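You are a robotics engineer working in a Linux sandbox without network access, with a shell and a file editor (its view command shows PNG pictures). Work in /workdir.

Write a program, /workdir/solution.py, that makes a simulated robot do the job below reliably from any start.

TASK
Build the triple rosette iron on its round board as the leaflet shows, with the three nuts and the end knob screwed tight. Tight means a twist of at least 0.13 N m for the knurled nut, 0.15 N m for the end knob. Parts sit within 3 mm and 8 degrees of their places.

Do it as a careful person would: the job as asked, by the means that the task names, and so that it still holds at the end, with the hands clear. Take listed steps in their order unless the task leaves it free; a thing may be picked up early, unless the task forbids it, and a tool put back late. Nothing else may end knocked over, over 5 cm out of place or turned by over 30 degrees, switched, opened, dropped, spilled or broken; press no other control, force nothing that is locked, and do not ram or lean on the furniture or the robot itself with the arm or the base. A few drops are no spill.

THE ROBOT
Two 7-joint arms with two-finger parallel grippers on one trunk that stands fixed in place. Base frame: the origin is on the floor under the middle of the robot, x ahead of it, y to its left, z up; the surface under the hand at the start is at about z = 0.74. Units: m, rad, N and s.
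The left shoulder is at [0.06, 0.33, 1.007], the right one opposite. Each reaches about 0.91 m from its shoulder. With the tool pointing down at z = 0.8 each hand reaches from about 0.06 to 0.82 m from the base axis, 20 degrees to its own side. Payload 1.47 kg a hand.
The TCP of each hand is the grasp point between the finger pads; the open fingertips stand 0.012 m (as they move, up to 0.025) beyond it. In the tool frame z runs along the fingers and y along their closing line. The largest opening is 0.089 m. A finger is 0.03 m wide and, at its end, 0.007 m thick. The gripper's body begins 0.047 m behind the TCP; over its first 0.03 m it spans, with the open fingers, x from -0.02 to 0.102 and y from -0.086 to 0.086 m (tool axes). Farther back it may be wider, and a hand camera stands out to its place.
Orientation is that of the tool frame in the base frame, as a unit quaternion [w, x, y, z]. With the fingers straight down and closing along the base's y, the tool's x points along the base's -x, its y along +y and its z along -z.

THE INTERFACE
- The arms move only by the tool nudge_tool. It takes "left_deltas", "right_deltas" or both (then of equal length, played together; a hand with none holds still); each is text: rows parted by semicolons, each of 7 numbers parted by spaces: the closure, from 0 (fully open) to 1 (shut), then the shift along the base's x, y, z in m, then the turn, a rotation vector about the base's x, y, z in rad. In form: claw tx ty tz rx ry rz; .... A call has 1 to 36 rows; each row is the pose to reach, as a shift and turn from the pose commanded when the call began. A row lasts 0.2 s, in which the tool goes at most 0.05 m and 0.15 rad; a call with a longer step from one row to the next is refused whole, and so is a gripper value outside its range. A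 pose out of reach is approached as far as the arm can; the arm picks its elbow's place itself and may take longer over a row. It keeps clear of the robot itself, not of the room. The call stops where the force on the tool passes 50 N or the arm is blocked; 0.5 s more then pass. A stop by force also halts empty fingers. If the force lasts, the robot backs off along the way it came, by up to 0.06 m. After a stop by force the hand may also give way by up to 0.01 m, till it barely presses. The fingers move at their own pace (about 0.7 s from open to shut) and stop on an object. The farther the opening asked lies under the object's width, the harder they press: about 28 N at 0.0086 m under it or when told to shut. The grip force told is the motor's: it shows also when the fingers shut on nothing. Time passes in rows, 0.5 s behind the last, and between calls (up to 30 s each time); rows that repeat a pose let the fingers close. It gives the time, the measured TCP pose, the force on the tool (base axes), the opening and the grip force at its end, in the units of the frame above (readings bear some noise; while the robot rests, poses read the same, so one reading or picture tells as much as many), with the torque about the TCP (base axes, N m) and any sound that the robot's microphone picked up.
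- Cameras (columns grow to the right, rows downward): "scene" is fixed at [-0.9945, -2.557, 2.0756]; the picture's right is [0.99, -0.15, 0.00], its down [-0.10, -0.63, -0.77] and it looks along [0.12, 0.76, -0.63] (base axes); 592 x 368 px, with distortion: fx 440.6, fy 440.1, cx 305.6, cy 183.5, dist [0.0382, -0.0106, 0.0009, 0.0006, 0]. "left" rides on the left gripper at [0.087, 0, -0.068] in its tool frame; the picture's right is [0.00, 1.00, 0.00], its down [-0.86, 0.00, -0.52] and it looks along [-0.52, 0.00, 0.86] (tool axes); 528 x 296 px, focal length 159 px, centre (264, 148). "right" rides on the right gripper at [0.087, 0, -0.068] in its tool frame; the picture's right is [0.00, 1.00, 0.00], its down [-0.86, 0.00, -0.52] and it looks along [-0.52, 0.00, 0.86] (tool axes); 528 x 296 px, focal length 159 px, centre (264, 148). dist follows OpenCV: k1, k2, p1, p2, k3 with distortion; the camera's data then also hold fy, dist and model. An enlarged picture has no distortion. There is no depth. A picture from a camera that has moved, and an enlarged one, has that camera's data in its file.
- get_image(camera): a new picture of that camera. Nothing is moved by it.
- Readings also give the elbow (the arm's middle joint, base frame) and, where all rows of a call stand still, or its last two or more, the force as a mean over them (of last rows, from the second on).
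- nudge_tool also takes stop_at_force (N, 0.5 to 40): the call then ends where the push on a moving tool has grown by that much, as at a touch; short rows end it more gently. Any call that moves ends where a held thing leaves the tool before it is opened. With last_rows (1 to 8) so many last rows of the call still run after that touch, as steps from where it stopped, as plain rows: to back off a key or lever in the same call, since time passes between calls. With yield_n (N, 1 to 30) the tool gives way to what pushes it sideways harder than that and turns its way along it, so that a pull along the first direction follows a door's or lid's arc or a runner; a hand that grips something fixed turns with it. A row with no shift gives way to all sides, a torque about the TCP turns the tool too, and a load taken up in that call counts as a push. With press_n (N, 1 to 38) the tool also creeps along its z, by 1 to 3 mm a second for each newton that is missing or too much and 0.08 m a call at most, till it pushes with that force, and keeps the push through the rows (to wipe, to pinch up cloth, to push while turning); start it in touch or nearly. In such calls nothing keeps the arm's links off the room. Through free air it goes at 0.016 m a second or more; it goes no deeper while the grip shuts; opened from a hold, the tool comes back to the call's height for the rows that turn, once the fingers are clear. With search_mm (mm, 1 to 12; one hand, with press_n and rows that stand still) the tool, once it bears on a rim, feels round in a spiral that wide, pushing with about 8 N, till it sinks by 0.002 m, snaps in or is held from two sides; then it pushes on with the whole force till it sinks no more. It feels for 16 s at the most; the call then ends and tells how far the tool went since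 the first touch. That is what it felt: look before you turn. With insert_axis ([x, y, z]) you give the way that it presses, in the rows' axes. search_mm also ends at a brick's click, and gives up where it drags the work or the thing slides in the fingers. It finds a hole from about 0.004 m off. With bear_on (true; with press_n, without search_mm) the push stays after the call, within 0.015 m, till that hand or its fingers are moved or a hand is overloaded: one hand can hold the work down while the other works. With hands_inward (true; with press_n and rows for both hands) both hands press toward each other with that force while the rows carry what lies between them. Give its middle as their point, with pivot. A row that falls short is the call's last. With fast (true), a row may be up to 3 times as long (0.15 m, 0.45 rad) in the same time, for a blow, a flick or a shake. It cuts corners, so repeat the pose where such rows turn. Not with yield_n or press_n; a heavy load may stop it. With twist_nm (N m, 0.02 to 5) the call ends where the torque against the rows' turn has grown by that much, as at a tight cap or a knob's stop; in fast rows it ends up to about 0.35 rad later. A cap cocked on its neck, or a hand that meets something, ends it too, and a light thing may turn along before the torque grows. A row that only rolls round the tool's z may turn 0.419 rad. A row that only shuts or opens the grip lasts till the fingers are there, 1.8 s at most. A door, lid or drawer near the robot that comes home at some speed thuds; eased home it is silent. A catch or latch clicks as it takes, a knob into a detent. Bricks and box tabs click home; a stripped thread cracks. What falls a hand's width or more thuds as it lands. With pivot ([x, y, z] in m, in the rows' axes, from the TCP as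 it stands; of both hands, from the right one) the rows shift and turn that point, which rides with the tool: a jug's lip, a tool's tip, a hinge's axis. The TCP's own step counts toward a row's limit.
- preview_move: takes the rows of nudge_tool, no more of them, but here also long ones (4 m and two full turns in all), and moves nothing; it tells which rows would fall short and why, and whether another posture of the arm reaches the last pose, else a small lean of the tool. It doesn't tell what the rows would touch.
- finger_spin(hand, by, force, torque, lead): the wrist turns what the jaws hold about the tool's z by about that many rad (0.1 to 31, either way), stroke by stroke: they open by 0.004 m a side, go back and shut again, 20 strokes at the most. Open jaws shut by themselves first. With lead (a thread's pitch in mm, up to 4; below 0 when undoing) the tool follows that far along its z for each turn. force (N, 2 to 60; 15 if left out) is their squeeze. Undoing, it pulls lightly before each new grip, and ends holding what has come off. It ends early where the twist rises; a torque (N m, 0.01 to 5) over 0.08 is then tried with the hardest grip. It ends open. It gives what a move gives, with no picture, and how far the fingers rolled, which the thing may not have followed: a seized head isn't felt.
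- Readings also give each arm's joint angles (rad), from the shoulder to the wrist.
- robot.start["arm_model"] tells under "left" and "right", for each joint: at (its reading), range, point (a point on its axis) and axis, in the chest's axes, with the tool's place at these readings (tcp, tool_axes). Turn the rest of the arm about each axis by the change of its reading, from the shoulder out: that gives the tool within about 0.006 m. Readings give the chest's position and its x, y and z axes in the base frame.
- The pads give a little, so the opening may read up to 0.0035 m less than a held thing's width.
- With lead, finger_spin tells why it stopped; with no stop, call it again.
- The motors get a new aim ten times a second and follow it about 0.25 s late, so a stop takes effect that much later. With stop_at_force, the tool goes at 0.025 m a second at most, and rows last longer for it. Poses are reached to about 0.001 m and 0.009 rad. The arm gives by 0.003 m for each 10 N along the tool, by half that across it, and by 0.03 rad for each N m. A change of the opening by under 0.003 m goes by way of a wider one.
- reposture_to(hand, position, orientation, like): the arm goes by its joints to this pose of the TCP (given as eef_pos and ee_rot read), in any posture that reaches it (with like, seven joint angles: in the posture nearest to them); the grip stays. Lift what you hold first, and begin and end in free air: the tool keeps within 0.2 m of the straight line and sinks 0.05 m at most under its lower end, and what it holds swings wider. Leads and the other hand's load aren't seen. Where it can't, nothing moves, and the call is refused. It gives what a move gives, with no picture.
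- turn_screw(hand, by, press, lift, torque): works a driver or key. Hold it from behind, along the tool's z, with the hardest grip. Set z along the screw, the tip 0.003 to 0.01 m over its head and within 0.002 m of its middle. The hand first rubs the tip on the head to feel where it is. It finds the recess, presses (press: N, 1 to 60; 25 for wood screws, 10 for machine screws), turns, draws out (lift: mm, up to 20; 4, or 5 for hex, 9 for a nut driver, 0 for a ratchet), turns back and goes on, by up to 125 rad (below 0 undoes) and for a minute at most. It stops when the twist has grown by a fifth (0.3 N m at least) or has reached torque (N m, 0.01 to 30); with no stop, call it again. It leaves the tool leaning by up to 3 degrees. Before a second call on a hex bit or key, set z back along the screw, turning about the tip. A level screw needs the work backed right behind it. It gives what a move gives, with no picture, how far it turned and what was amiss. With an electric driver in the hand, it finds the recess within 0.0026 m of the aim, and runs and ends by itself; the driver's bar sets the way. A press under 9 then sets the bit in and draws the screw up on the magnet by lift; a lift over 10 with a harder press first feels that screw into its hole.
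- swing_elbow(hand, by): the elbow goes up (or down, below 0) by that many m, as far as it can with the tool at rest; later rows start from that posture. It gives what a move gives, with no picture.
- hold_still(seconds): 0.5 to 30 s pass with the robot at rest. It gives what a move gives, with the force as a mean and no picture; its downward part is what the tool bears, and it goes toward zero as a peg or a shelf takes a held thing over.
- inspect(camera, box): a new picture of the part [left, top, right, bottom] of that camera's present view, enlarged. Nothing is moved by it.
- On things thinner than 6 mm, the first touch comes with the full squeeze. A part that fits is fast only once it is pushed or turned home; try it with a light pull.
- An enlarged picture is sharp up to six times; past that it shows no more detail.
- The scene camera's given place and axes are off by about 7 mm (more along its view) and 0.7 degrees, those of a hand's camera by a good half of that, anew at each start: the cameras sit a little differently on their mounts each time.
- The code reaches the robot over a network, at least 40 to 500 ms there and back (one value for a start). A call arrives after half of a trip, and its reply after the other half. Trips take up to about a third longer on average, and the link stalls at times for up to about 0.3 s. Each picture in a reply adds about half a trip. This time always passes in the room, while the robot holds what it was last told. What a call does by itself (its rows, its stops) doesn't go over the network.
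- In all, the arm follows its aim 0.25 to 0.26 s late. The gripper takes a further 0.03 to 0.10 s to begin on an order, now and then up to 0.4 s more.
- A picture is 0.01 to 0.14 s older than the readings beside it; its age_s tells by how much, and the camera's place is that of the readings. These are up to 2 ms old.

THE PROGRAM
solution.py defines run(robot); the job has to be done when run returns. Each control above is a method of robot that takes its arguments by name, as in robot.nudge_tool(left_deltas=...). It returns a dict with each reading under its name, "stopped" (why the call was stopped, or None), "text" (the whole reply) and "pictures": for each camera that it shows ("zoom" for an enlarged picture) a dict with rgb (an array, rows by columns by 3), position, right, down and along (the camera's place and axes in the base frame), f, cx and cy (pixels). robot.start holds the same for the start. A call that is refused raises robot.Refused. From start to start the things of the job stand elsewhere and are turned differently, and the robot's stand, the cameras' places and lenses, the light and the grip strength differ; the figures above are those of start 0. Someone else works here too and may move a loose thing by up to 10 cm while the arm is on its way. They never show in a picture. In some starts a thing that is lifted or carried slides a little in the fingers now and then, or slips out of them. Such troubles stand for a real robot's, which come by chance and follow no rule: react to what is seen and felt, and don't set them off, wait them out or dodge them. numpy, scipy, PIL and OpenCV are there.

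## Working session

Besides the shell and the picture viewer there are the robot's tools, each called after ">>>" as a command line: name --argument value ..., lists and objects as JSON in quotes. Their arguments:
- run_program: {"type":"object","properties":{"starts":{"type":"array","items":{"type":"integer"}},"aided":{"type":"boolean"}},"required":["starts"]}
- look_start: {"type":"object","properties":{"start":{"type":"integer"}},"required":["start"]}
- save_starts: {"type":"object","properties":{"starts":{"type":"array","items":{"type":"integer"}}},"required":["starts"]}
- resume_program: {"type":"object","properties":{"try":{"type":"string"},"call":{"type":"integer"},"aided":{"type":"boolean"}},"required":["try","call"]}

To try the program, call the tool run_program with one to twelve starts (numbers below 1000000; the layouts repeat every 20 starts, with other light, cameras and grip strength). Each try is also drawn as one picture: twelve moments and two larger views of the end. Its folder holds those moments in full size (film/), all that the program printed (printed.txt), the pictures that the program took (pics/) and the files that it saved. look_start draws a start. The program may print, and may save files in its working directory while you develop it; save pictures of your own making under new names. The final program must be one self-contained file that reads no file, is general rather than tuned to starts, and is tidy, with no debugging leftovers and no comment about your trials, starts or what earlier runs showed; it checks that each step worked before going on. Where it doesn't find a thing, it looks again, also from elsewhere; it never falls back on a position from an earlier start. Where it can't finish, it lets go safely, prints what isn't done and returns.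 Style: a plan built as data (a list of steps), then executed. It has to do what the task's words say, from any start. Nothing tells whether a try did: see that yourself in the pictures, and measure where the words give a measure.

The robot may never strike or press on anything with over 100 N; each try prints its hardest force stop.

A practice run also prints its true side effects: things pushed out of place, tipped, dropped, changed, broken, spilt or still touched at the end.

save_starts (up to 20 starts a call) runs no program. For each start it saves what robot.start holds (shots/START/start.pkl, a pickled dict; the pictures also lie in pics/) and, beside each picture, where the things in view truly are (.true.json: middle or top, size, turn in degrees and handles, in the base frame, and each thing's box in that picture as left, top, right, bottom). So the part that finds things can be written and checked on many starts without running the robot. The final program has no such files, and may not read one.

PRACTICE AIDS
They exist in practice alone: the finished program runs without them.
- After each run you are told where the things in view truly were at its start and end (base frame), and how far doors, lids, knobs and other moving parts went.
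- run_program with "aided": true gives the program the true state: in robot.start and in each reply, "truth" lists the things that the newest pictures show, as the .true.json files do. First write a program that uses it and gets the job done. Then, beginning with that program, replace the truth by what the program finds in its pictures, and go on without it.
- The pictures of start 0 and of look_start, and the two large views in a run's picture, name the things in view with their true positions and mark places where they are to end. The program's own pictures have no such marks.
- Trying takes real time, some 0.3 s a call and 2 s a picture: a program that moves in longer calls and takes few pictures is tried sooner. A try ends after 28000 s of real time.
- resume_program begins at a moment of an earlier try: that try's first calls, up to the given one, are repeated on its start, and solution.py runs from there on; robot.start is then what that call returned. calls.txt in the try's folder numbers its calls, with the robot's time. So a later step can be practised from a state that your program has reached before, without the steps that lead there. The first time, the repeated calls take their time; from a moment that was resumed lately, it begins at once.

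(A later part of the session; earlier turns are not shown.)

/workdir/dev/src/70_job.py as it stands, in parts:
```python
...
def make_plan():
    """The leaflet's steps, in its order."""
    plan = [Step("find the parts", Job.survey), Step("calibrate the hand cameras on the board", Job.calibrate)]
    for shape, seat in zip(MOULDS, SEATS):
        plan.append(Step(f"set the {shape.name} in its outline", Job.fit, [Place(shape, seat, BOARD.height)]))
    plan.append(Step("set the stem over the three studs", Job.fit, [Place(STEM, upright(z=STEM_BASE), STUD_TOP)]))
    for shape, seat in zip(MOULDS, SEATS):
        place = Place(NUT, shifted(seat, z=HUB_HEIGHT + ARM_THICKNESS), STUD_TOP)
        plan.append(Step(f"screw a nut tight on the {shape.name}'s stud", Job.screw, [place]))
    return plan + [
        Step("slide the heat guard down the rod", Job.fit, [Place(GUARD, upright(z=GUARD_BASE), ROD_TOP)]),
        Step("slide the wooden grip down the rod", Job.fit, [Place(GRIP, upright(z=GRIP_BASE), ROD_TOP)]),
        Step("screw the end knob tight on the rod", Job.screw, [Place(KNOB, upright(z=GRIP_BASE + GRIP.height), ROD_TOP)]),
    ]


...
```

```bash
cd /workdir; for r in runs/024_*; do echo "== $r"; grep -E "TROUBLE|LOST|found again|set aside" $r/log.txt | sed 's/TROUBLE //; s/screw the end knob tight on the rod/KNOB/; s/screw a nut tight on the/NUT/' | cut -c1-210 | head -22; done; grep -v " ok " /tmp/pert.txt | cut -c1-300; grep -c " ok " /tmp/pert.txt; grep "(np" /tmp/pert.txt | cut -d'|' -f2
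```

```text
== runs/024_start120
[602 1255s] KNOB: the end knob is not where it was
[605 1260s] found again end knob [ 0.4326 -0.2408  0.7398] 0.0
[608 1268s] KNOB: the end knob is not where it was
[611 1273s] found again end knob [ 0.4327 -0.2409  0.7398] 0.0
[614 1279s] KNOB: the end knob is not where it was
[617 1284s] found again end knob [ 0.4328 -0.2404  0.7398] 0.0
[620 1292s] KNOB: the end knob is not where it was
[623 1297s] found again end knob [ 0.4329 -0.2406  0.7398] 0.0
[626 1304s] KNOB: the end knob is not where it was
[629 1309s] found again end knob [ 0.4329 -0.2408  0.7398] 0.0
[632 1316s] KNOB: the end knob is not where it was
[635 1322s] found again end knob [ 0.4328 -0.2405  0.7398] 0.0
[638 1329s] KNOB: the end knob is not where it was
== runs/024_start121
[72 141s] set the heart mould in its outline: the heart mould stops 5 mm above its seat
[95 172s] LOST flower mould [ 0.5544 -0.1191  0.8216] 0.0 stopped in row 10 (right hand): the held thing left the tool; the commanded pose is now the measured one
[95 172s] set the flower mould in its outline: the flower mould is not where it was
[98 176s] found again flower mould [ 0.5243 -0.0044  0.7401] 0.15
[622 1185s] KNOB: the end knob is not where it was
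[625 1189s] found again end knob [ 0.6058 -0.4014  0.7401] 0.0
== runs/024_start122
== runs/024_start123
[45 99s] find the parts: not found: wooden grip
[622 1510s] KNOB: the end knob is not where it was
[625 1519s] found again end knob [ 0.6993 -0.2338  0.7404] 0.0
== runs/024_start124
[139 254s] NUT heart mould's stud: the nut is not where it was
[142 260s] found again nut [0.4161 0.078  0.7398] 0.0
[574 1238s] set aside end knob [ 0.54   -0.09    0.7398]
[583 1268s] KNOB: the end knob is not where it was
[586 1273s] found again end knob [ 0.5414 -0.0893  0.7398] 0.0
[591 1282s] KNOB: the end knob is not where it was
[594 1287s] found again end knob [ 0.5416 -0.0891  0.7398] 0.0
[597 1295s] KNOB: the end knob is not where it was
[600 1300s] found again end knob [ 0.5415 -0.0888  0.7398] 0.0
[603 1308s] KNOB: the end knob is not where it was
[606 1312s] found again end knob [ 0.5413 -0.0887  0.7398] 0.0
[609 1319s] KNOB: the end knob is not where it was
[612 1324s] found again end knob [ 0.5414 -0.089   0.7398] 0.0
[615 1332s] KNOB: the end knob is not where it was
[618 1337s] found again end knob [ 0.5414 -0.0892  0.7398] 0.0
[621 1344s] KNOB: the end knob is not where it was
== runs/024_start125
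[52 112s] set the heart mould in its outline: the heart mould is not where it was
[55 117s] found again heart mould [ 0.3846 -0.0388  0.7404] 1.7342
[272 539s] NUT flower mould's stud: the nut stops 9 mm above its seat
[275 544s] NUT flower mould's stud: the board is not where it was
[276 546s] LOST nut [ 0.5691 -0.0587  0.8642] 0.0136 stopped in row 3 (left hand): the held thing left the tool; the commanded pose is now the measured one
[276 546s] NUT flower mould's stud: the nut is not where it was
[327 617s] NUT flower mould's stud: not found: board, nut
[372 680s] NUT flower mould's stud: not found: board, nut
[417 743s] NUT flower mould's stud: not found: board, nut
[462 808s] NUT flower mould's stud: not found: board, nut
== runs/024_start127
[362 735s] NUT clover mould's stud: the left hand was stopped on its way: stopped in row 4 (left hand): the force on the tool passed its limit at 50 N (the readings are from after the stop); the commanded pose 
[605 1146s] set aside end knob [ 0.36   -0.24    0.7396]
[614 1169s] KNOB: the end knob is not where it was
[617 1174s] found again end knob [ 0.3591 -0.2407  0.7396] 0.0
== runs/024_start128
== runs/024_start130
[138 283s] NUT heart mould's stud: the nut is not where it was
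[141 289s] found again nut [ 0.4616 -0.0605  0.7401] 0.0
[554 1295s] KNOB: the end knob is not where it was
[557 1301s] found again end knob [ 0.4274 -0.1022  0.7401] -0.0
[560 1308s] KNOB: the end knob is not where it was
[563 1314s] found again end knob [ 0.4267 -0.1021  0.7401] -0.0
[568 1324s] KNOB: the end knob is not where it was
[571 1330s] found again end knob [ 0.4271 -0.102   0.7401] -0.0
[576 1340s] KNOB: the end knob is not where it was
[579 1346s] found again end knob [ 0.4274 -0.102   0.7401] -0.0
[582 1353s] KNOB: the end knob is not where it was
[585 1359s] found again end knob [ 0.4273 -0.1022  0.7401] -0.0
[588 1366s] KNOB: the end knob is not where it was
[591 1372s] found again end knob [ 0.4269 -0.102   0.7401] -0.0
[594 1380s] KNOB: the end knob is not where it was
== runs/024_start132
[104 176s] LOST clover mould [0.4952 0.0774 0.8199] 0.0001 stopped in row 10 (left hand): the held thing left the tool; the commanded pose is now the measured one
[104 176s] set the clover mould in its outline: the clover mould is not where it was
[107 179s] found again clover mould [0.5294 0.235  0.7399] 0.6693
[411 794s] LOST nut [ 0.4359 -0.0346  0.8549] 0.0132 stopped in row 9 (right hand): the held thing left the tool; the commanded pose is now the measured one
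[411 794s] NUT clover mould's stud: the nut is not where it was
[414 798s] found again nut [ 0.4602 -0.1279  0.7399] -0.0
[578 1150s] KNOB: the end knob is not where it was
[583 1158s] found again end knob [ 0.3814 -0.3742  0.7399] -0.0
[583 1158s] KNOB: no hand can take the end knob
[583 1158s] KNOB: no hand can take the end knob
[583 1158s] KNOB: no hand can take the end knob
[583 1158s] KNOB: no hand can take the end knob
[583 1158s] KNOB: no hand can take the end knob
[583 1158s] KNOB: no hand can take the end knob
60
```

```bash
cd /workdir; ls dev dev/src; wc -l dev/src/*.py; ls runs | tail -30
```

```text
dev:
base.py
build.py
cal4.npy
chk_survey.py
fit0.py
fit1.py
fit2.py
fit3.py
fit4.py
fit5.py
m0.png
m1.png
m1.py
m101.png
m108.png
m118.png
m2.png
m2.py
m3.png
maps.py
margins.py
mock.py
mont.py
prof.py
rec.py
remap.py
src
src_bak1
t.png
t1.py
t2.py
test_detect.py
test_scene.py
tile.py
util.py

dev/src:
10_head.py
20_parts.py
30_view.py
35_track.py
40_scene.py
50_hand.py
55_strokes.py
60_bench.py
70_job.py
   98 dev/src/10_head.py
  126 dev/src/20_parts.py
   83 dev/src/30_view.py
  189 dev/src/35_track.py
  107 dev/src/40_scene.py
  187 dev/src/50_hand.py
   63 dev/src/55_strokes.py
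  172 dev/src/60_bench.py
  345 dev/src/70_job.py
 1370 total
022_start100
022_start101
022_start102
022_start103
022_start104
022_start105
022_start106
022_start107
022_start108
022_start109
023_start110
023_start111
023_start112
023_start113
023_start114
023_start115
023_start116
023_start117
023_start118
023_start119
024_start120
024_start121
024_start122
024_start123
024_start124
024_start125
024_start127
024_start128
024_start130
024_start132
```

```bash
cd /workdir/dev/src; cat 10_head.py 20_parts.py 30_view.py
```

```text
"""Assemble the triple rosette iron on its round board.

The hand cameras find the parts and are calibrated on the board's outlines. Each
part is measured before it is gripped, in the fingers, and after it is set down.
Lengths are in m, angles in rad; a pose is a 4 x 4 matrix in the base frame.
"""
import contextlib
import functools
import itertools
from collections import namedtuple
from dataclasses import dataclass, replace

import cv2
import numpy as np
from scipy import ndimage
from scipy.spatial.distance import cdist
from scipy.spatial.transform import Rotation

MM = 0.001
TURN = 2 * np.pi


class Trouble(Exception):
    """A step did not work; it may be tried again."""


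class Moved(Trouble):
    """A part is no longer where it was seen, or has left the fingers."""

    def __init__(self, part):
        super().__init__(f"the {part.shape.name} is not where it was")
        self.part = part


# ------------------------------------------------------------------ poses

def make_pose(position=(0, 0, 0), rotvec=(0, 0, 0)):
    pose = np.eye(4)
    pose[:3, :3] = Rotation.from_rotvec(rotvec).as_matrix()
    pose[:3, 3] = position
    return pose


def upright(x=0.0, y=0.0, z=0.0, yaw=0.0):
    return make_pose((x, y, z), (0, 0, yaw))


def tool_pose(position, yaw, lean=0.0):
    """The fingers point down, leaning toward the camera's side by `lean`."""
    return upright(*position, yaw) @ make_pose(rotvec=(0, np.pi + lean, 0))


def shifted(pose, x=0.0, y=0.0, z=0.0):
    return upright(x, y, z) @ pose


def turned(pose, angle, about=None):
    """The pose turned about the vertical through its own origin, or through that of another pose."""
    origin = (pose if about is None else about)[:3, 3]
    return upright(*origin, angle) @ upright(*-origin) @ pose


def inverse(pose):
    return np.linalg.inv(pose)


def apply(pose, points):
    return np.asarray(points) @ pose[:3, :3].T + pose[:3, 3]


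def rotvec_between(start, end):
    return Rotation.from_matrix(end[:3, :3] @ start[:3, :3].T).as_rotvec()


def yaw_of(pose):
    return np.arctan2(-pose[0, 1], pose[1, 1])


def tilt_of(pose):
    return np.arccos(min(1.0, abs(pose[2, 2])))


def wrap(angle, period=TURN):
    return (angle + period / 2) % period - period / 2


def apart(a, b):
    """The level distance between two poses."""
    return np.linalg.norm(a[:2, 3] - b[:2, 3])


def unit(vectors):
    return vectors / (np.linalg.norm(vectors, axis=-1, keepdims=True) + 1e-12)


def direction(angle):
    return np.stack([np.cos(angle), np.sin(angle)], -1)


# ------------------------------------------------------------------ the parts

BOARD_TOP = 0.021
BOARD_RADIUS = 0.1
SEAT_RADIUS = 0.0542
RIM_HEIGHT = 0.0168
HUB_HEIGHT = 0.024
STUD_HEIGHT = 0.038
ARM_THICKNESS = 0.003
COLLAR_HEIGHT = 0.042
STEM_HEIGHT = 0.144

# An edge is known by the channel (red, green, blue, whiteness) that falls from its inside to its outside.
RED_FALLS, RED_RISES, GREEN_RISES = (1, 0, 0, 0), (-1, 0, 0, 0), (0, -1, 0, 0)
WHITE_FALLS, ANY_CHANGE = (0, 0, 0, 1), (0, 0, 0, 0)


def arc(radius, start=0.0, end=TURN, centre=(0, 0)):
    count = max(12, int(abs(end - start) * radius / (2 * MM)))
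    return np.array(centre) + radius * direction(np.linspace(start, end, count + 1))


def stroke(start, end):
    return np.linspace(start, end, int(np.linalg.norm(np.subtract(end, start)) / (2 * MM)) + 2)


def all_round(curves, count, phase=0.0):
    return [curve @ upright(yaw=phase + k * TURN / count)[:2, :2].T for k in range(count) for curve in curves]


def petals(count, offset, radius):
    """The wall and the spokes of a mould made of round petals."""
    half = np.pi / count
    notch = (offset * np.cos(half) + np.sqrt(radius ** 2 - (offset * np.sin(half)) ** 2)) * direction(half)
    span = 0.88 * np.arctan2(notch[1], notch[0] - offset)
    return (all_round([arc(radius, -span, span, (offset, 0))], count, np.pi / 6),
            all_round([stroke(0.008 * direction(half), 0.92 * notch)], count, np.pi / 6))


def heart():
    """The wall and the spokes of the heart; its point lies toward -x."""
    lobe = arc(0.01493, -0.9, 2.295, (0.0075, 0.0129))
    half = [lobe, stroke(lobe[-1], (-0.0285, 0.0006))]
    spoke = stroke(0.0078 * direction(2.295), 0.018 * direction(2.295))
    return half + [curve[::-1] * (1, -1) for curve in half], [spoke, spoke * (1, -1), stroke((0.008, 0), (0.014, 0))]


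def edges(curves, height, look, ridge=0.0):
    """Rows of point, tangent, look and ridge half-width; the inside lies to a curve's left."""
    curves = [curve if curve.shape[1] == 3 else np.column_stack([curve, np.full(len(curve), height)]) for curve in curves]
    starts, ends = np.vstack([curve[:-1] for curve in curves]), np.vstack([curve[1:] for curve in curves])
    return np.column_stack([(starts + ends) / 2, unit(ends - starts), np.tile((*look, ridge), (len(starts), 1))])


def edges_at(rows, pose):
    return np.column_stack([apply(pose, rows[:, :3]), rows[:, 3:6] @ pose[:3, :3].T, rows[:, 6:]])


@dataclass(eq=False)
class Shape:
    """A kind of part, standing on z = 0 with its axis along z."""

    name: str
    rows: np.ndarray  # the edges on its upper side
    body: list  # the cylinders (radius, top) that it fills
    period: float = 0.0  # the turn after which it looks the same; 0 if it is round
    profile: tuple = ()  # the circles (radius, height) whose hull is its silhouette
    silhouette: tuple = ANY_CHANGE
    core: float = 0.0  # how far round its middle it hides the table at least
    least_quality: float = 0.65  # the share of its edges that a sighting must show
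    hold: float = 0.0  # the height of the fingertips that hold it
    width: float = 0.0  # its width between the fingers
    thread: float = 0.0  # how far above its seat its thread begins
    torque: float = 0.0  # the twist at which it is tight

    def __post_init__(self):
        self.radius = max(radius for radius, _ in self.body)
        self.height = max(top for _, top in self.body)

    def edges(self, view, pose):
        """The edges to be expected in this view."""
        if not self.profile:
            return self.rows
        rings = np.vstack([edges([arc(radius)], height, ANY_CHANGE)[:, :3] for radius, height in self.profile])
        hull = cv2.convexHull(view.project(apply(pose, rings)).astype(np.float32), clockwise=True, returnPoints=False)
        corners = rings[hull.ravel()]
        sides = [stroke(start, end) for start, end in zip(corners, np.roll(corners, -1, 0))]
        return np.vstack([self.rows, edges(sides, 0, self.silhouette)])

    def box(self, pose, margin=0.0):
        """Points that bound the part as it stands, for framing a picture."""
        rim = (self.radius + margin) * direction(np.arange(8) * TURN / 8)
        return apply(pose, [(x, y, z) for x, y in rim for z in (0, self.rows[:, 2].max())])


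def mould(name, wall, spokes, period):
    return Shape(name, edges(wall + spokes, RIM_HEIGHT, WHITE_FALLS, 0.0008),
                 [(0.03, RIM_HEIGHT), (0.0064, HUB_HEIGHT), (0.003, STUD_HEIGHT)], period,
                 core=0.0015, hold=0.026, width=0.006)


OUTLINES = [heart(), petals(6, 0.018, 0.01), petals(4, 0.01555, 0.0124)]
HEART = mould("heart mould", *OUTLINES[0], TURN)
FLOWER = mould("flower mould", *OUTLINES[1], TURN / 6)
CLOVER = mould("clover mould", *OUTLINES[2], TURN / 4)
MOULDS = [HEART, FLOWER, CLOVER]
SEATS = [upright(yaw=k * TURN / 3) @ upright(SEAT_RADIUS, 0, BOARD_TOP) for k in range(3)]
MARKS = [edges_at(edges(wall, 0, RED_RISES), seat) for (wall, _), seat in zip(OUTLINES, SEATS)]
BOARD = Shape("board", np.vstack(MARKS), [(BOARD_RADIUS, 0.029)], TURN, core=0.085, least_quality=0.45)

ARM_SIDES = [stroke((0.014, -0.008), (0.058, -0.008)), stroke((0.062, -0.004), (0.062, 0.004)),
             stroke((0.058, 0.008), (0.014, 0.008))]
STEM = Shape("stem", edges(all_round(ARM_SIDES, 3), ARM_THICKNESS, WHITE_FALLS),
             [(0.063, 0.01), (0.008, STEM_HEIGHT)], TURN / 3, core=0.006, least_quality=0.7, hold=0.11, width=0.008)
NUT = Shape("nut", edges([arc(0.0111), arc(0.0042)], 0.0147, ANY_CHANGE), [(0.0115, 0.015)],
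            profile=((0.0112, 0.0052), (0.0112, 0.0145)),
            least_quality=0.78, hold=0.006, width=0.0225, thread=0.0068, torque=0.13)
GUARD = Shape("heat guard", edges([arc(0.0098), arc(0.0058)], 0.014, ANY_CHANGE), [(0.024, 0.003), (0.01, 0.014)],
              profile=((0.0238, 0.0005), (0.0238, 0.0022)), least_quality=0.78, hold=0.005, width=0.02)
GRIP = Shape("wooden grip", edges([arc(0.0115), arc(0.0058)], 0.08, ANY_CHANGE), [(0.014, 0.08)],
             profile=((0.0115, 0), (0.0126, 0.0015), (0.014, 0.04), (0.0126, 0.0785), (0.0115, 0.08)),
             least_quality=0.8, hold=0.042, width=0.0275)
KNOB = Shape("end knob", edges([arc(0.0095)], 0.021, ANY_CHANGE)[:1], [(0.014, 0.021)],
             profile=((0.0134, 0), (0.0134, 0.0158), (0.0095, 0.0208)), silhouette=GREEN_RISES,
             least_quality=0.87, hold=0.004, width=0.027, thread=0.006, torque=0.15)

# ------------------------------------------------------------------ the gripper

FULL_OPENING = 0.0889
PICTURE_SIZE = np.array([528, 296])
NOMINAL_MOUNT = make_pose((0.087, 0, -0.068), (0, -0.5434, 0)) @ upright(yaw=np.pi / 2)


def fingertip(opening):
    """How far the fingertips stand beyond the TCP; the fingers swing on links."""
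    return np.sqrt(0.055 ** 2 - (0.009 - opening / 2) ** 2) - 0.03


def finger_boxes(opening):
    """Boxes (x, y and z ranges in the tool frame) around fingers, links and palm."""
    half, tip = opening / 2, fingertip(opening)
    boxes = [((-0.022, 0.022), (-0.054, 0.054), (-0.078, -0.044)), ((-0.03, 0.03), (-0.054, 0.054), (-0.1, -0.078))]
    for side in (-1, 1):
        boxes += [((-0.016, 0.016), (side * half, side * (half + 0.008)), (tip - 0.02, tip)),
                  ((-0.017, 0.017), (side * half, side * (half + 0.015)), (tip - 0.06, tip - 0.019)),
                  ((-0.017, 0.017), (side * half, side * (half + 0.026)), (-0.05, tip - 0.039)),
                  ((-0.01, 0.01), (side * 0.03, side * (0.056 + 0.7 * half)), (-0.08, tip - 0.058))]
    return boxes


def filled(boxes, spacing):
    """Points throughout these boxes."""
    return np.array([point for box in boxes for point in itertools.product(
        *(np.linspace(a, b, int(np.ceil(abs(b - a) / step)) + 1) for (a, b), step in zip(box, spacing)))])


@functools.cache
def gripper_points(opening):
    """Points that fill the fingers, the body with its side box, the camera on its boom, and the wrist."""
    body = [((-0.038, 0.038), (-0.052, 0.052), (-0.16, -0.1)), ((-0.058, -0.03), (-0.025, 0.025), (-0.118, -0.08)),
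            ((0.075, 0.105), (-0.022, 0.022), (-0.098, -0.064)), ((0.036, 0.075), (-0.007, 0.007), (-0.12, -0.095))]
    wrist = [((-0.05, 0.05), (-0.05, 0.05), (-0.3, -0.16))]
    return np.vstack([filled(finger_boxes(opening) + body, (0.011, 0.011, 0.022)), filled(wrist, (0.034, 0.034, 0.047))])


# ------------------------------------------------------------------ pictures

class View:
    """A hand camera's picture. Its place follows from the tool's pose and the camera's mount."""

    def __init__(self, picture, hand):
        self.hand, self.tool, self.opening = hand, hand.pose.copy(), hand.opening
        self.rgb = np.asarray(picture["rgb"])
        self.focal, self.centre = picture["f"], np.array([picture["cx"], picture["cy"]])
        smooth = cv2.GaussianBlur(self.rgb.astype(np.float32), (0, 0), 0.7)
        self.channels = np.dstack([smooth, 1.5 * smooth.min(2) - 0.5 * smooth.max(2)])
        red, green, blue = smooth.transpose(2, 0, 1)
        self.bare = (green > 1.07 * red + 1) & (green > 1.03 * blue) & (blue > 0.45 * green)
        self.unhidden = np.ones(self.rgb.shape[:2], np.float32)
        for box in finger_boxes(self.opening):
            corners = self.project(apply(self.tool, list(itertools.product(*box))))
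            cv2.fillConvexPoly(self.unhidden, cv2.convexHull(corners.clip(-9999, 9999).astype(np.int32)), 0)
        self.unhidden = cv2.erode(self.unhidden, np.ones((9, 9)), borderValue=0)

    @property
    def camera(self):
        return self.tool @ self.hand.mount

    def project(self, points):
        local = apply(inverse(self.camera), points)
        return self.centre + self.focal * local[..., :2] / np.maximum(local[..., 2:], 0.005)

    def point_at(self, pixel, height):
        """Where the ray through a pixel meets the level plane at that height."""
        ray = self.camera[:3, :3] @ np.append((np.asarray(pixel) - self.centre) / self.focal, 1)
        return self.camera[:3, 3] + ray * (height - self.camera[2, 3]) / ray[2]

    def pixels_per_metre(self, point):
        return self.focal / max(apply(inverse(self.camera), point)[2], 0.02)

    @staticmethod
    def sample(image, pixels, border=cv2.BORDER_REPLICATE):
        return cv2.remap(image, (pixels - 0.5).astype(np.float32), None, cv2.INTER_LINEAR, borderMode=border)

    def shows(self, pixels):
        """Whether a grid of pixels lies in the picture and clear of the fingers."""
        return self.sample(self.unhidden, pixels, cv2.BORDER_CONSTANT) > 0.99
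```

```bash
cd /workdir/dev/src; cat 35_track.py 40_scene.py
```

```text
# ------------------------------------------------------------------ measuring by edges

ON_TABLE = np.array([4 * MM, 4 * MM, 0, 0, 0, 0.12])
PROBES = np.random.default_rng(0).uniform(-1, 1, (4000, 6))


def edge_profiles(view, rows, reach):
    """For the visible edge points: rows, pixels, normals, offsets along the normals and the edge strength there."""
    rows = rows[view.shows(view.project(rows[None, :, :3]))[0]]
    if len(rows) < 12:
        raise Trouble("the part is out of sight")
    points, tangents, looks = rows[:, :3], rows[:, 3:6], rows[:, 6:10]
    pixels = view.project(points)
    normals = unit(view.project(points + 0.1 * MM * tangents) - pixels)[:, ::-1] * (-1, 1)
    beside = view.project(points + rows[:, 10:] * np.cross(tangents, (0, 0, 1))) - pixels
    half = np.abs((beside * normals).sum(1))[:, None]
    offsets = np.arange(-round(2 * reach), round(2 * reach) + 1) / 2

    def across(shift):
        return pixels[:, None] + normals[:, None] * (offsets + shift)[..., None]

    def fall(shift):
        return view.sample(view.channels, across(shift - 1)) - view.sample(view.channels, across(shift + 1))

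    outer = fall(half)
    strength = (outer * looks[:, None]).sum(2).clip(0)
    if half.any():
        inner = (-fall(-half) * looks[:, None]).sum(2).clip(0)
        strength = np.where(half > 0, np.sqrt(strength * inner), strength)
    strength = np.where(looks.any(1)[:, None], strength, np.linalg.norm(outer[..., :3], axis=2) / 1.5)
    brightness = view.sample(view.channels, across(0 * half))[..., 1].mean(1, keepdims=True)
    return rows, pixels, normals, offsets, view.shows(across(half)) * strength / (brightness + 30)


def match_edges(view, rows, reach):
    """The edge nearest to each expected point: points, pixels found, normals, and weights from 0 to 1."""
    rows, pixels, normals, offsets, strength = edge_profiles(view, rows, reach + 0.5)
    before, peak, after = strength[:, :-2], strength[:, 1:-1], strength[:, 2:]
    merit = peak * (peak >= before) * (peak > after) * np.exp(-0.5 * (offsets[1:-1] / reach) ** 2)
    best = np.arange(len(rows)), merit.argmax(1)
    between = 0.5 * (before - after)[best] / np.minimum((before - 2 * peak + after)[best], -1e-9)
    found = offsets[1:-1][best[1]] + 0.5 * between.clip(-1, 1)
    weights = np.clip((peak[best] * (merit[best] > 0) - 0.025) / 0.06, 0, 1)
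    return rows[:, :3], pixels + normals * found[:, None], normals, weights


def jacobian(function, values):
    middle = function(values)
    return middle, np.column_stack([(function(values + 1e-6 * step) - middle) / 1e-6 for step in np.eye(len(values))])


def solve(misfit, values, spread, weights, tolerance, rounds=3):
    """Robust least squares; the values are expected within `spread` of zero."""
    for _ in range(rounds):
        errors, slopes = jacobian(misfit, values)
        weighted = slopes.T * weights / (1 + (errors / tolerance) ** 2)
        prior = 1 / np.maximum(spread, 1e-7) ** 2
        values = values - np.linalg.solve(weighted @ slopes + np.diag(prior), weighted @ errors + prior * values)
    return values


def track(view, shape, guess, spread, frame=None, firmness=1.0):
    """Fit a shape to the picture's edges; gives its pose and the share of its edges that were found.

    It may lie off the guess by `spread`: shifts along and turns about the axes of `frame`.
    """
    frame = upright(*guess[:3, 3]) if frame is None else frame
    spread = np.array(spread) * (1, 1, 1, 1, 1, shape.period > 0)
    inside = inverse(frame) @ guess
    scale = view.pixels_per_metre(guess[:3, 3])
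    tolerance = max(1.0, 0.35 * MM * scale)

    def posed(change):
        return frame @ make_pose(change[:3], change[3:]) @ inside

    def expected(change):
        return edges_at(shape.edges(view, posed(change)), posed(change))

    def misfit_of(change, points, pixels, normals):
        own = apply(inverse(posed(change)), points)
        return lambda other: ((view.project(apply(posed(other), own)) - pixels) * normals).sum(1)

    change = np.zeros(6)
    span = scale * (np.linalg.norm(spread[:3]) + np.linalg.norm(spread[3:]) * np.linalg.norm(shape.rows[:, :2], axis=1).max())
    for share in (1, 0.5, 0.25, 0.12):
        rows, pixels, normals, offsets, strength = edge_profiles(view, expected(change), min(70, share * span + 2))
        strength = ndimage.gaussian_filter1d(strength ** 2 / (strength ** 2 + 0.01), max(1, share * span / 6), axis=1)
        slopes = jacobian(misfit_of(change, rows[:, :3], pixels, normals), change)[1]
        trials = np.vstack([np.zeros(6), PROBES * spread * share])
        index = np.rint(2 * (trials @ slopes.T - offsets[0])).astype(int).clip(0, len(offsets) - 1)
        change = change + trials[strength[np.arange(len(rows)), index].sum(1).argmax()]
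    for reach in (3, 2, 1.5, 1.5):
        points, pixels, normals, weights = match_edges(view, expected(change), reach * tolerance)
        misfit = misfit_of(change, points, pixels, normals)
        change = solve(misfit, change, spread / firmness, weights / tolerance ** 2, reach * tolerance / 2)
    return posed(change), float(np.mean(weights * (np.abs(misfit(change)) < 1.2 * tolerance)))


# ------------------------------------------------------------------ finding

def from_above(view, image, height, pitch):
    """The picture as it lies on a level plane: the values, which of them are seen, and the grid's corner."""
    corners = np.array([view.point_at(PICTURE_SIZE * share, height)[:2] for share in itertools.product((0, 1), repeat=2)])
    low, high = (np.clip(bound, view.camera[:2, 3] - 0.5, view.camera[:2, 3] + 0.5) for bound in (corners.min(0), corners.max(0)))
    x, y = np.meshgrid(*(np.arange(a - 0.04, b + 0.04, pitch) for a, b in zip(low, high)))
    pixels = view.project(np.dstack([x, y, np.full_like(x, height)]))
    return view.sample(image, pixels), view.shows(pixels), low - 0.04


def by_pattern(view, shape, table):
    """Likely poses of a part whose edges lie in one plane: it stands free, and its edges match at some yaw."""
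    height, look, ridge = shape.rows[0, 2], shape.rows[0, 6:10], shape.rows[0, 10]
    pitch = MM if ridge else 2 * MM
    tone = np.log(np.maximum(view.channels @ np.abs(look), 0) + 30) * look.sum()
    level, seen, corner = from_above(view, np.dstack([tone, view.bare]).astype(np.float32), table + height, pitch)
    tone, bare = level[..., 0], seen & (level[..., 1] > 0.5)
    if ridge:
        layers = [np.tanh(8 * (cv2.GaussianBlur(tone, (0, 0), 0.8) - cv2.GaussianBlur(tone, (0, 0), 2.5)))]
    else:
        slopes = np.gradient(cv2.GaussianBlur(tone, (0, 0), 1))[::-1]
        layers = [slope / (np.hypot(*slopes) + 0.04) for slope in slopes]

    def around(image, cells, points):
        columns, lines = np.rint(points[:, :2] / pitch).astype(int).T
        return image.ravel().take(cells[:, None] + lines * seen.shape[1] + columns, mode="clip")

    cells = np.flatnonzero(seen & (ndimage.distance_transform_edt(~bare) * pitch > shape.core))
    ring = (shape.radius + 0.009) * direction(np.arange(24) * TURN / 24)
    cells = cells[around(bare, cells, ring).sum(1) > 0.52 * np.maximum(around(seen, cells, ring).sum(1), 12)]
    layers = [(layer * seen).astype(np.float32) for layer in layers]
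    yaws = np.arange(0, shape.period, 2.4 * pitch / shape.radius)
    scores = np.zeros((len(cells), len(yaws)))
    for column, yaw in enumerate(yaws):
        rows = edges_at(shape.rows, upright(yaw=yaw))
        for layer, weights in zip(layers, [np.ones(len(rows))] if ridge else [-rows[:, 4], rows[:, 3]]):
            scores[:, column] += around(layer, cells, rows) @ weights.astype(np.float32) / len(rows)
    places, poses = corner + pitch * np.column_stack(np.divmod(cells, seen.shape[1])[::-1]), []
    while len(poses) < 3 and scores.max(initial=0) > 0.3:
        cell, column = np.unravel_index(scores.argmax(), scores.shape)
        poses.append(upright(*places[cell], table, yaws[column]))
        scores[np.linalg.norm(places - places[cell], axis=1) < shape.radius] = 0
    return poses


def by_colour(view, shape, table):
    """Likely poses of a round part: patches of its colour and about its size."""
    red, green, blue, _ = view.channels.transpose(2, 0, 1)
    if shape is KNOB:
        mask = (green < 0.62 * np.median(green[view.bare] if view.bare.any() else green)) & (green < 1.2 * red + 4)
    else:
        mask = (red - blue > np.minimum(0.3 * green + 4, 30)) & (red > 0.88 * green)
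    labels, count = ndimage.label(ndimage.binary_fill_holes(mask & (view.unhidden > 0)))
    poses = []
    for label in np.flatnonzero(np.bincount(labels.ravel())[1:] > 25) + 1:
        patch = labels == label
        middle = np.mean([height for _, height in shape.profile])
        pose = upright(*view.point_at(np.argwhere(patch).mean(0)[::-1] + 0.5, table + middle)[:2], table)
        area = cv2.contourArea(cv2.convexHull(view.project(apply(pose, shape.edges(view, pose)[:, :3])).astype(np.float32)))
        redness, yellowness = (np.median(a[patch & mask] / (b[patch & mask] + 5)) for a, b in ((red, green), (green, blue)))
        fitting = {NUT: redness < 1.45, GUARD: redness < 1.6, GRIP: 1.2 < redness < 2.6 and yellowness > 1.05, KNOB: True}
        if fitting[shape] and 0.5 < patch.sum() / area < 1.45:
            poses.append(pose)
    return poses


def bare_share(view, shape, pose):
    """How much of a ring around the part is bare table."""
    ring = edges([arc(shape.radius + 0.009)], 0, ANY_CHANGE)[:, :3]
    pixels = view.project(apply(pose, ring))[None]
    bare = view.sample(view.bare.astype(np.float32), pixels)[view.shows(pixels)]
    return bare.sum() / max(len(bare), len(ring) / 2)


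def sightings(view, shape, table):
    """Parts of this shape that stand on the table in the view, as (quality, pose)."""
    found = []
    for guess in (by_colour if shape.profile else by_pattern)(view, shape, table):
        if bare_share(view, shape, guess) < 0.35:
            continue
        try:
            pose, quality = track(view, shape, guess, ON_TABLE * (1, 1, 0, 0, 0, 0.03 / shape.radius))
        except Trouble:
            continue
        shown = view.shows(view.project(apply(pose, shape.edges(view, pose)[None, :, :3]))).mean()
        if shown > 0.6 and quality > 0.4:
            found.append((quality * shown, pose))
    return sorted(found, key=lambda item: -item[0])


# ------------------------------------------------------------------ the scene

KIT = [BOARD, HEART, FLOWER, CLOVER, STEM, NUT, NUT, NUT, GUARD, GRIP, KNOB]
CELL = 0.01


class Part:
    """A part of the kit: its pose where it was last seen, if it is known, and its seat once it is on the board."""

    def __init__(self, shape):
        self.shape, self.pose, self.seat, self.seen_in = shape, None, None, None

    def columns(self):
        x, y, z = self.pose[:3, 3]
        if self.shape is STEM:
            tips = apply(self.pose, [(*reach * direction(k * TURN / 3), 0) for k in range(3) for reach in (0.02, 0.037, 0.054)])
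            return [(*tip[:2], 0.01, z + ARM_THICKNESS) for tip in tips] + [(x, y, 0.006, z + STEM_HEIGHT)]
        return [(x, y, radius, z + top) for radius, top in self.shape.body]


class Scene:
    """The kit's parts, and all else on the table as upright columns (x, y, radius, top)."""

    def __init__(self, table):
        self.table, self.parts = table, [Part(shape) for shape in KIT]
        self.board = self.parts[0]
        self.clutter, self.bare = np.zeros((0, 4)), np.zeros((0, 2))

    def known(self):
        return [part for part in self.parts if part.pose is not None]

    def missing(self):
        return [part for part in self.parts if part.pose is None]

    def fitted(self):
        return [part for part in self.parts if part.seat is not None]

    def set_board(self, pose):
        self.board.pose = pose
        for part in self.fitted():
            part.pose = pose @ part.seat

    def find_missing(self, views):
        """Give the missing parts their best sightings, where no other part stands."""
        found = [(quality, shape, pose, view) for shape in dict.fromkeys(part.shape for part in self.missing())
                 for view in views for quality, pose in sightings(view, shape, self.table)]
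        for quality, shape, pose, view in sorted(found, key=lambda item: -item[0]):
            wanted = [part for part in self.missing() if part.shape is shape]
            free = all(apart(pose, part.pose) > 0.75 * max(shape.radius, part.shape.radius) for part in self.known())
            if wanted and free and quality > shape.least_quality:
                wanted[0].pose, wanted[0].seen_in = pose, view

    def map_clutter(self, views):
        """Whatever hides the table in every view is an obstacle; a wide one is a leaflet that leans back."""
        x, y = np.meshgrid(np.arange(0.1, 1.1, CELL / 2), np.arange(-0.7, 0.6, CELL / 2), indexing="ij")
        seen, green, bare = np.zeros((3, *x.shape), bool)
        for view in views:
            kit = np.zeros(view.bare.shape, np.float32)
            for part in self.known():
                for radius, top in part.shape.body:
                    rim = [(*point, z) for point in arc(radius + 0.008) for z in (0, top + 0.005)]
                    cv2.fillConvexPoly(kit, cv2.convexHull(view.project(apply(part.pose, rim)).astype(np.int32)), 1)
            pixels = view.project(np.dstack([x, y, np.full_like(x, self.table)]))
            seen |= view.shows(pixels)
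            green |= view.shows(pixels) & (view.sample(view.bare.astype(np.float32), pixels) > 0.5)
            bare |= green | view.shows(pixels) & (view.sample(kit, pixels) > 0.5)
        labels, _ = ndimage.label(ndimage.binary_opening(green, iterations=2))
        top = labels == np.bincount(labels[labels > 0], minlength=2).argmax()
        outline = cv2.boxPoints(cv2.minAreaRect(np.argwhere(top)[:, ::-1].astype(np.int32))).round().astype(np.int32)
        inside = ndimage.binary_erosion(cv2.fillConvexPoly(np.zeros(x.shape, np.uint8), outline, 1), iterations=4)
        labels, count = ndimage.label(ndimage.binary_opening(inside & seen & ~bare))
        heights = np.where(labels > 0, 0.135, 0)
        for label in range(1, count + 1):
            patch = labels == label
            if np.ptp(y[patch]) > 0.2:
                front = ndimage.minimum_filter1d(np.where(patch, x, 9).min(0), 13)
                heights[patch] = np.clip(0.04 + 2.6 * (x - front), 0, 0.275)[patch]
        heights = ndimage.maximum_filter(heights, 2)[::2, ::2]
        cells = np.dstack([x, y])[::2, ::2]
        self.clutter = np.column_stack([cells[heights > 0], np.full((heights > 0).sum(), 0.6 * CELL),
                                        self.table + heights[heights > 0]])
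        self.bare = cells[ndimage.binary_erosion(inside & bare, iterations=8)[::2, ::2]]

    def columns(self, points, without):
        columns = np.vstack([self.clutter] + [part.columns() for part in self.known() if part not in without])
        beyond = np.maximum(points[:, :2].min(0) - columns[:, :2], columns[:, :2] - points[:, :2].max(0)).max(1)
        columns = columns[beyond < columns[:, 2] + 0.05]
        return cdist(points[:, :2], columns[:, :2]) - columns[:, 2], columns[:, 3] - points[:, 2:]

    def clearance(self, points, without=()):
        """How far the points keep from the obstacles, up to 0.05."""
        beside, under = self.columns(points, without)
        return np.maximum(beside, -under).min(initial=0.05)

    def free_spots(self, part):
        """Places on the table with room for this part, the open ones near the board first."""
        spots = self.bare[(np.rint(self.bare / CELL) % 3 == 0).all(1)]
        beside, _ = self.columns(np.column_stack([spots, np.zeros(len(spots))]), [part])
        room = beside.min(1) - part.shape.radius
        order = np.argsort(0.2 * np.linalg.norm(spots - self.board.pose[:2, 3], axis=1) - room.clip(0, 0.08))
        return spots[order][room[order] > 0.03]

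    def lift_needed(self, points, margin, without=()):
        """How far the points must rise to keep that margin."""
        beside, under = self.columns(points, without)
        return max((under + margin)[beside < margin].max(initial=0), self.table + margin - points[:, 2].min())
```

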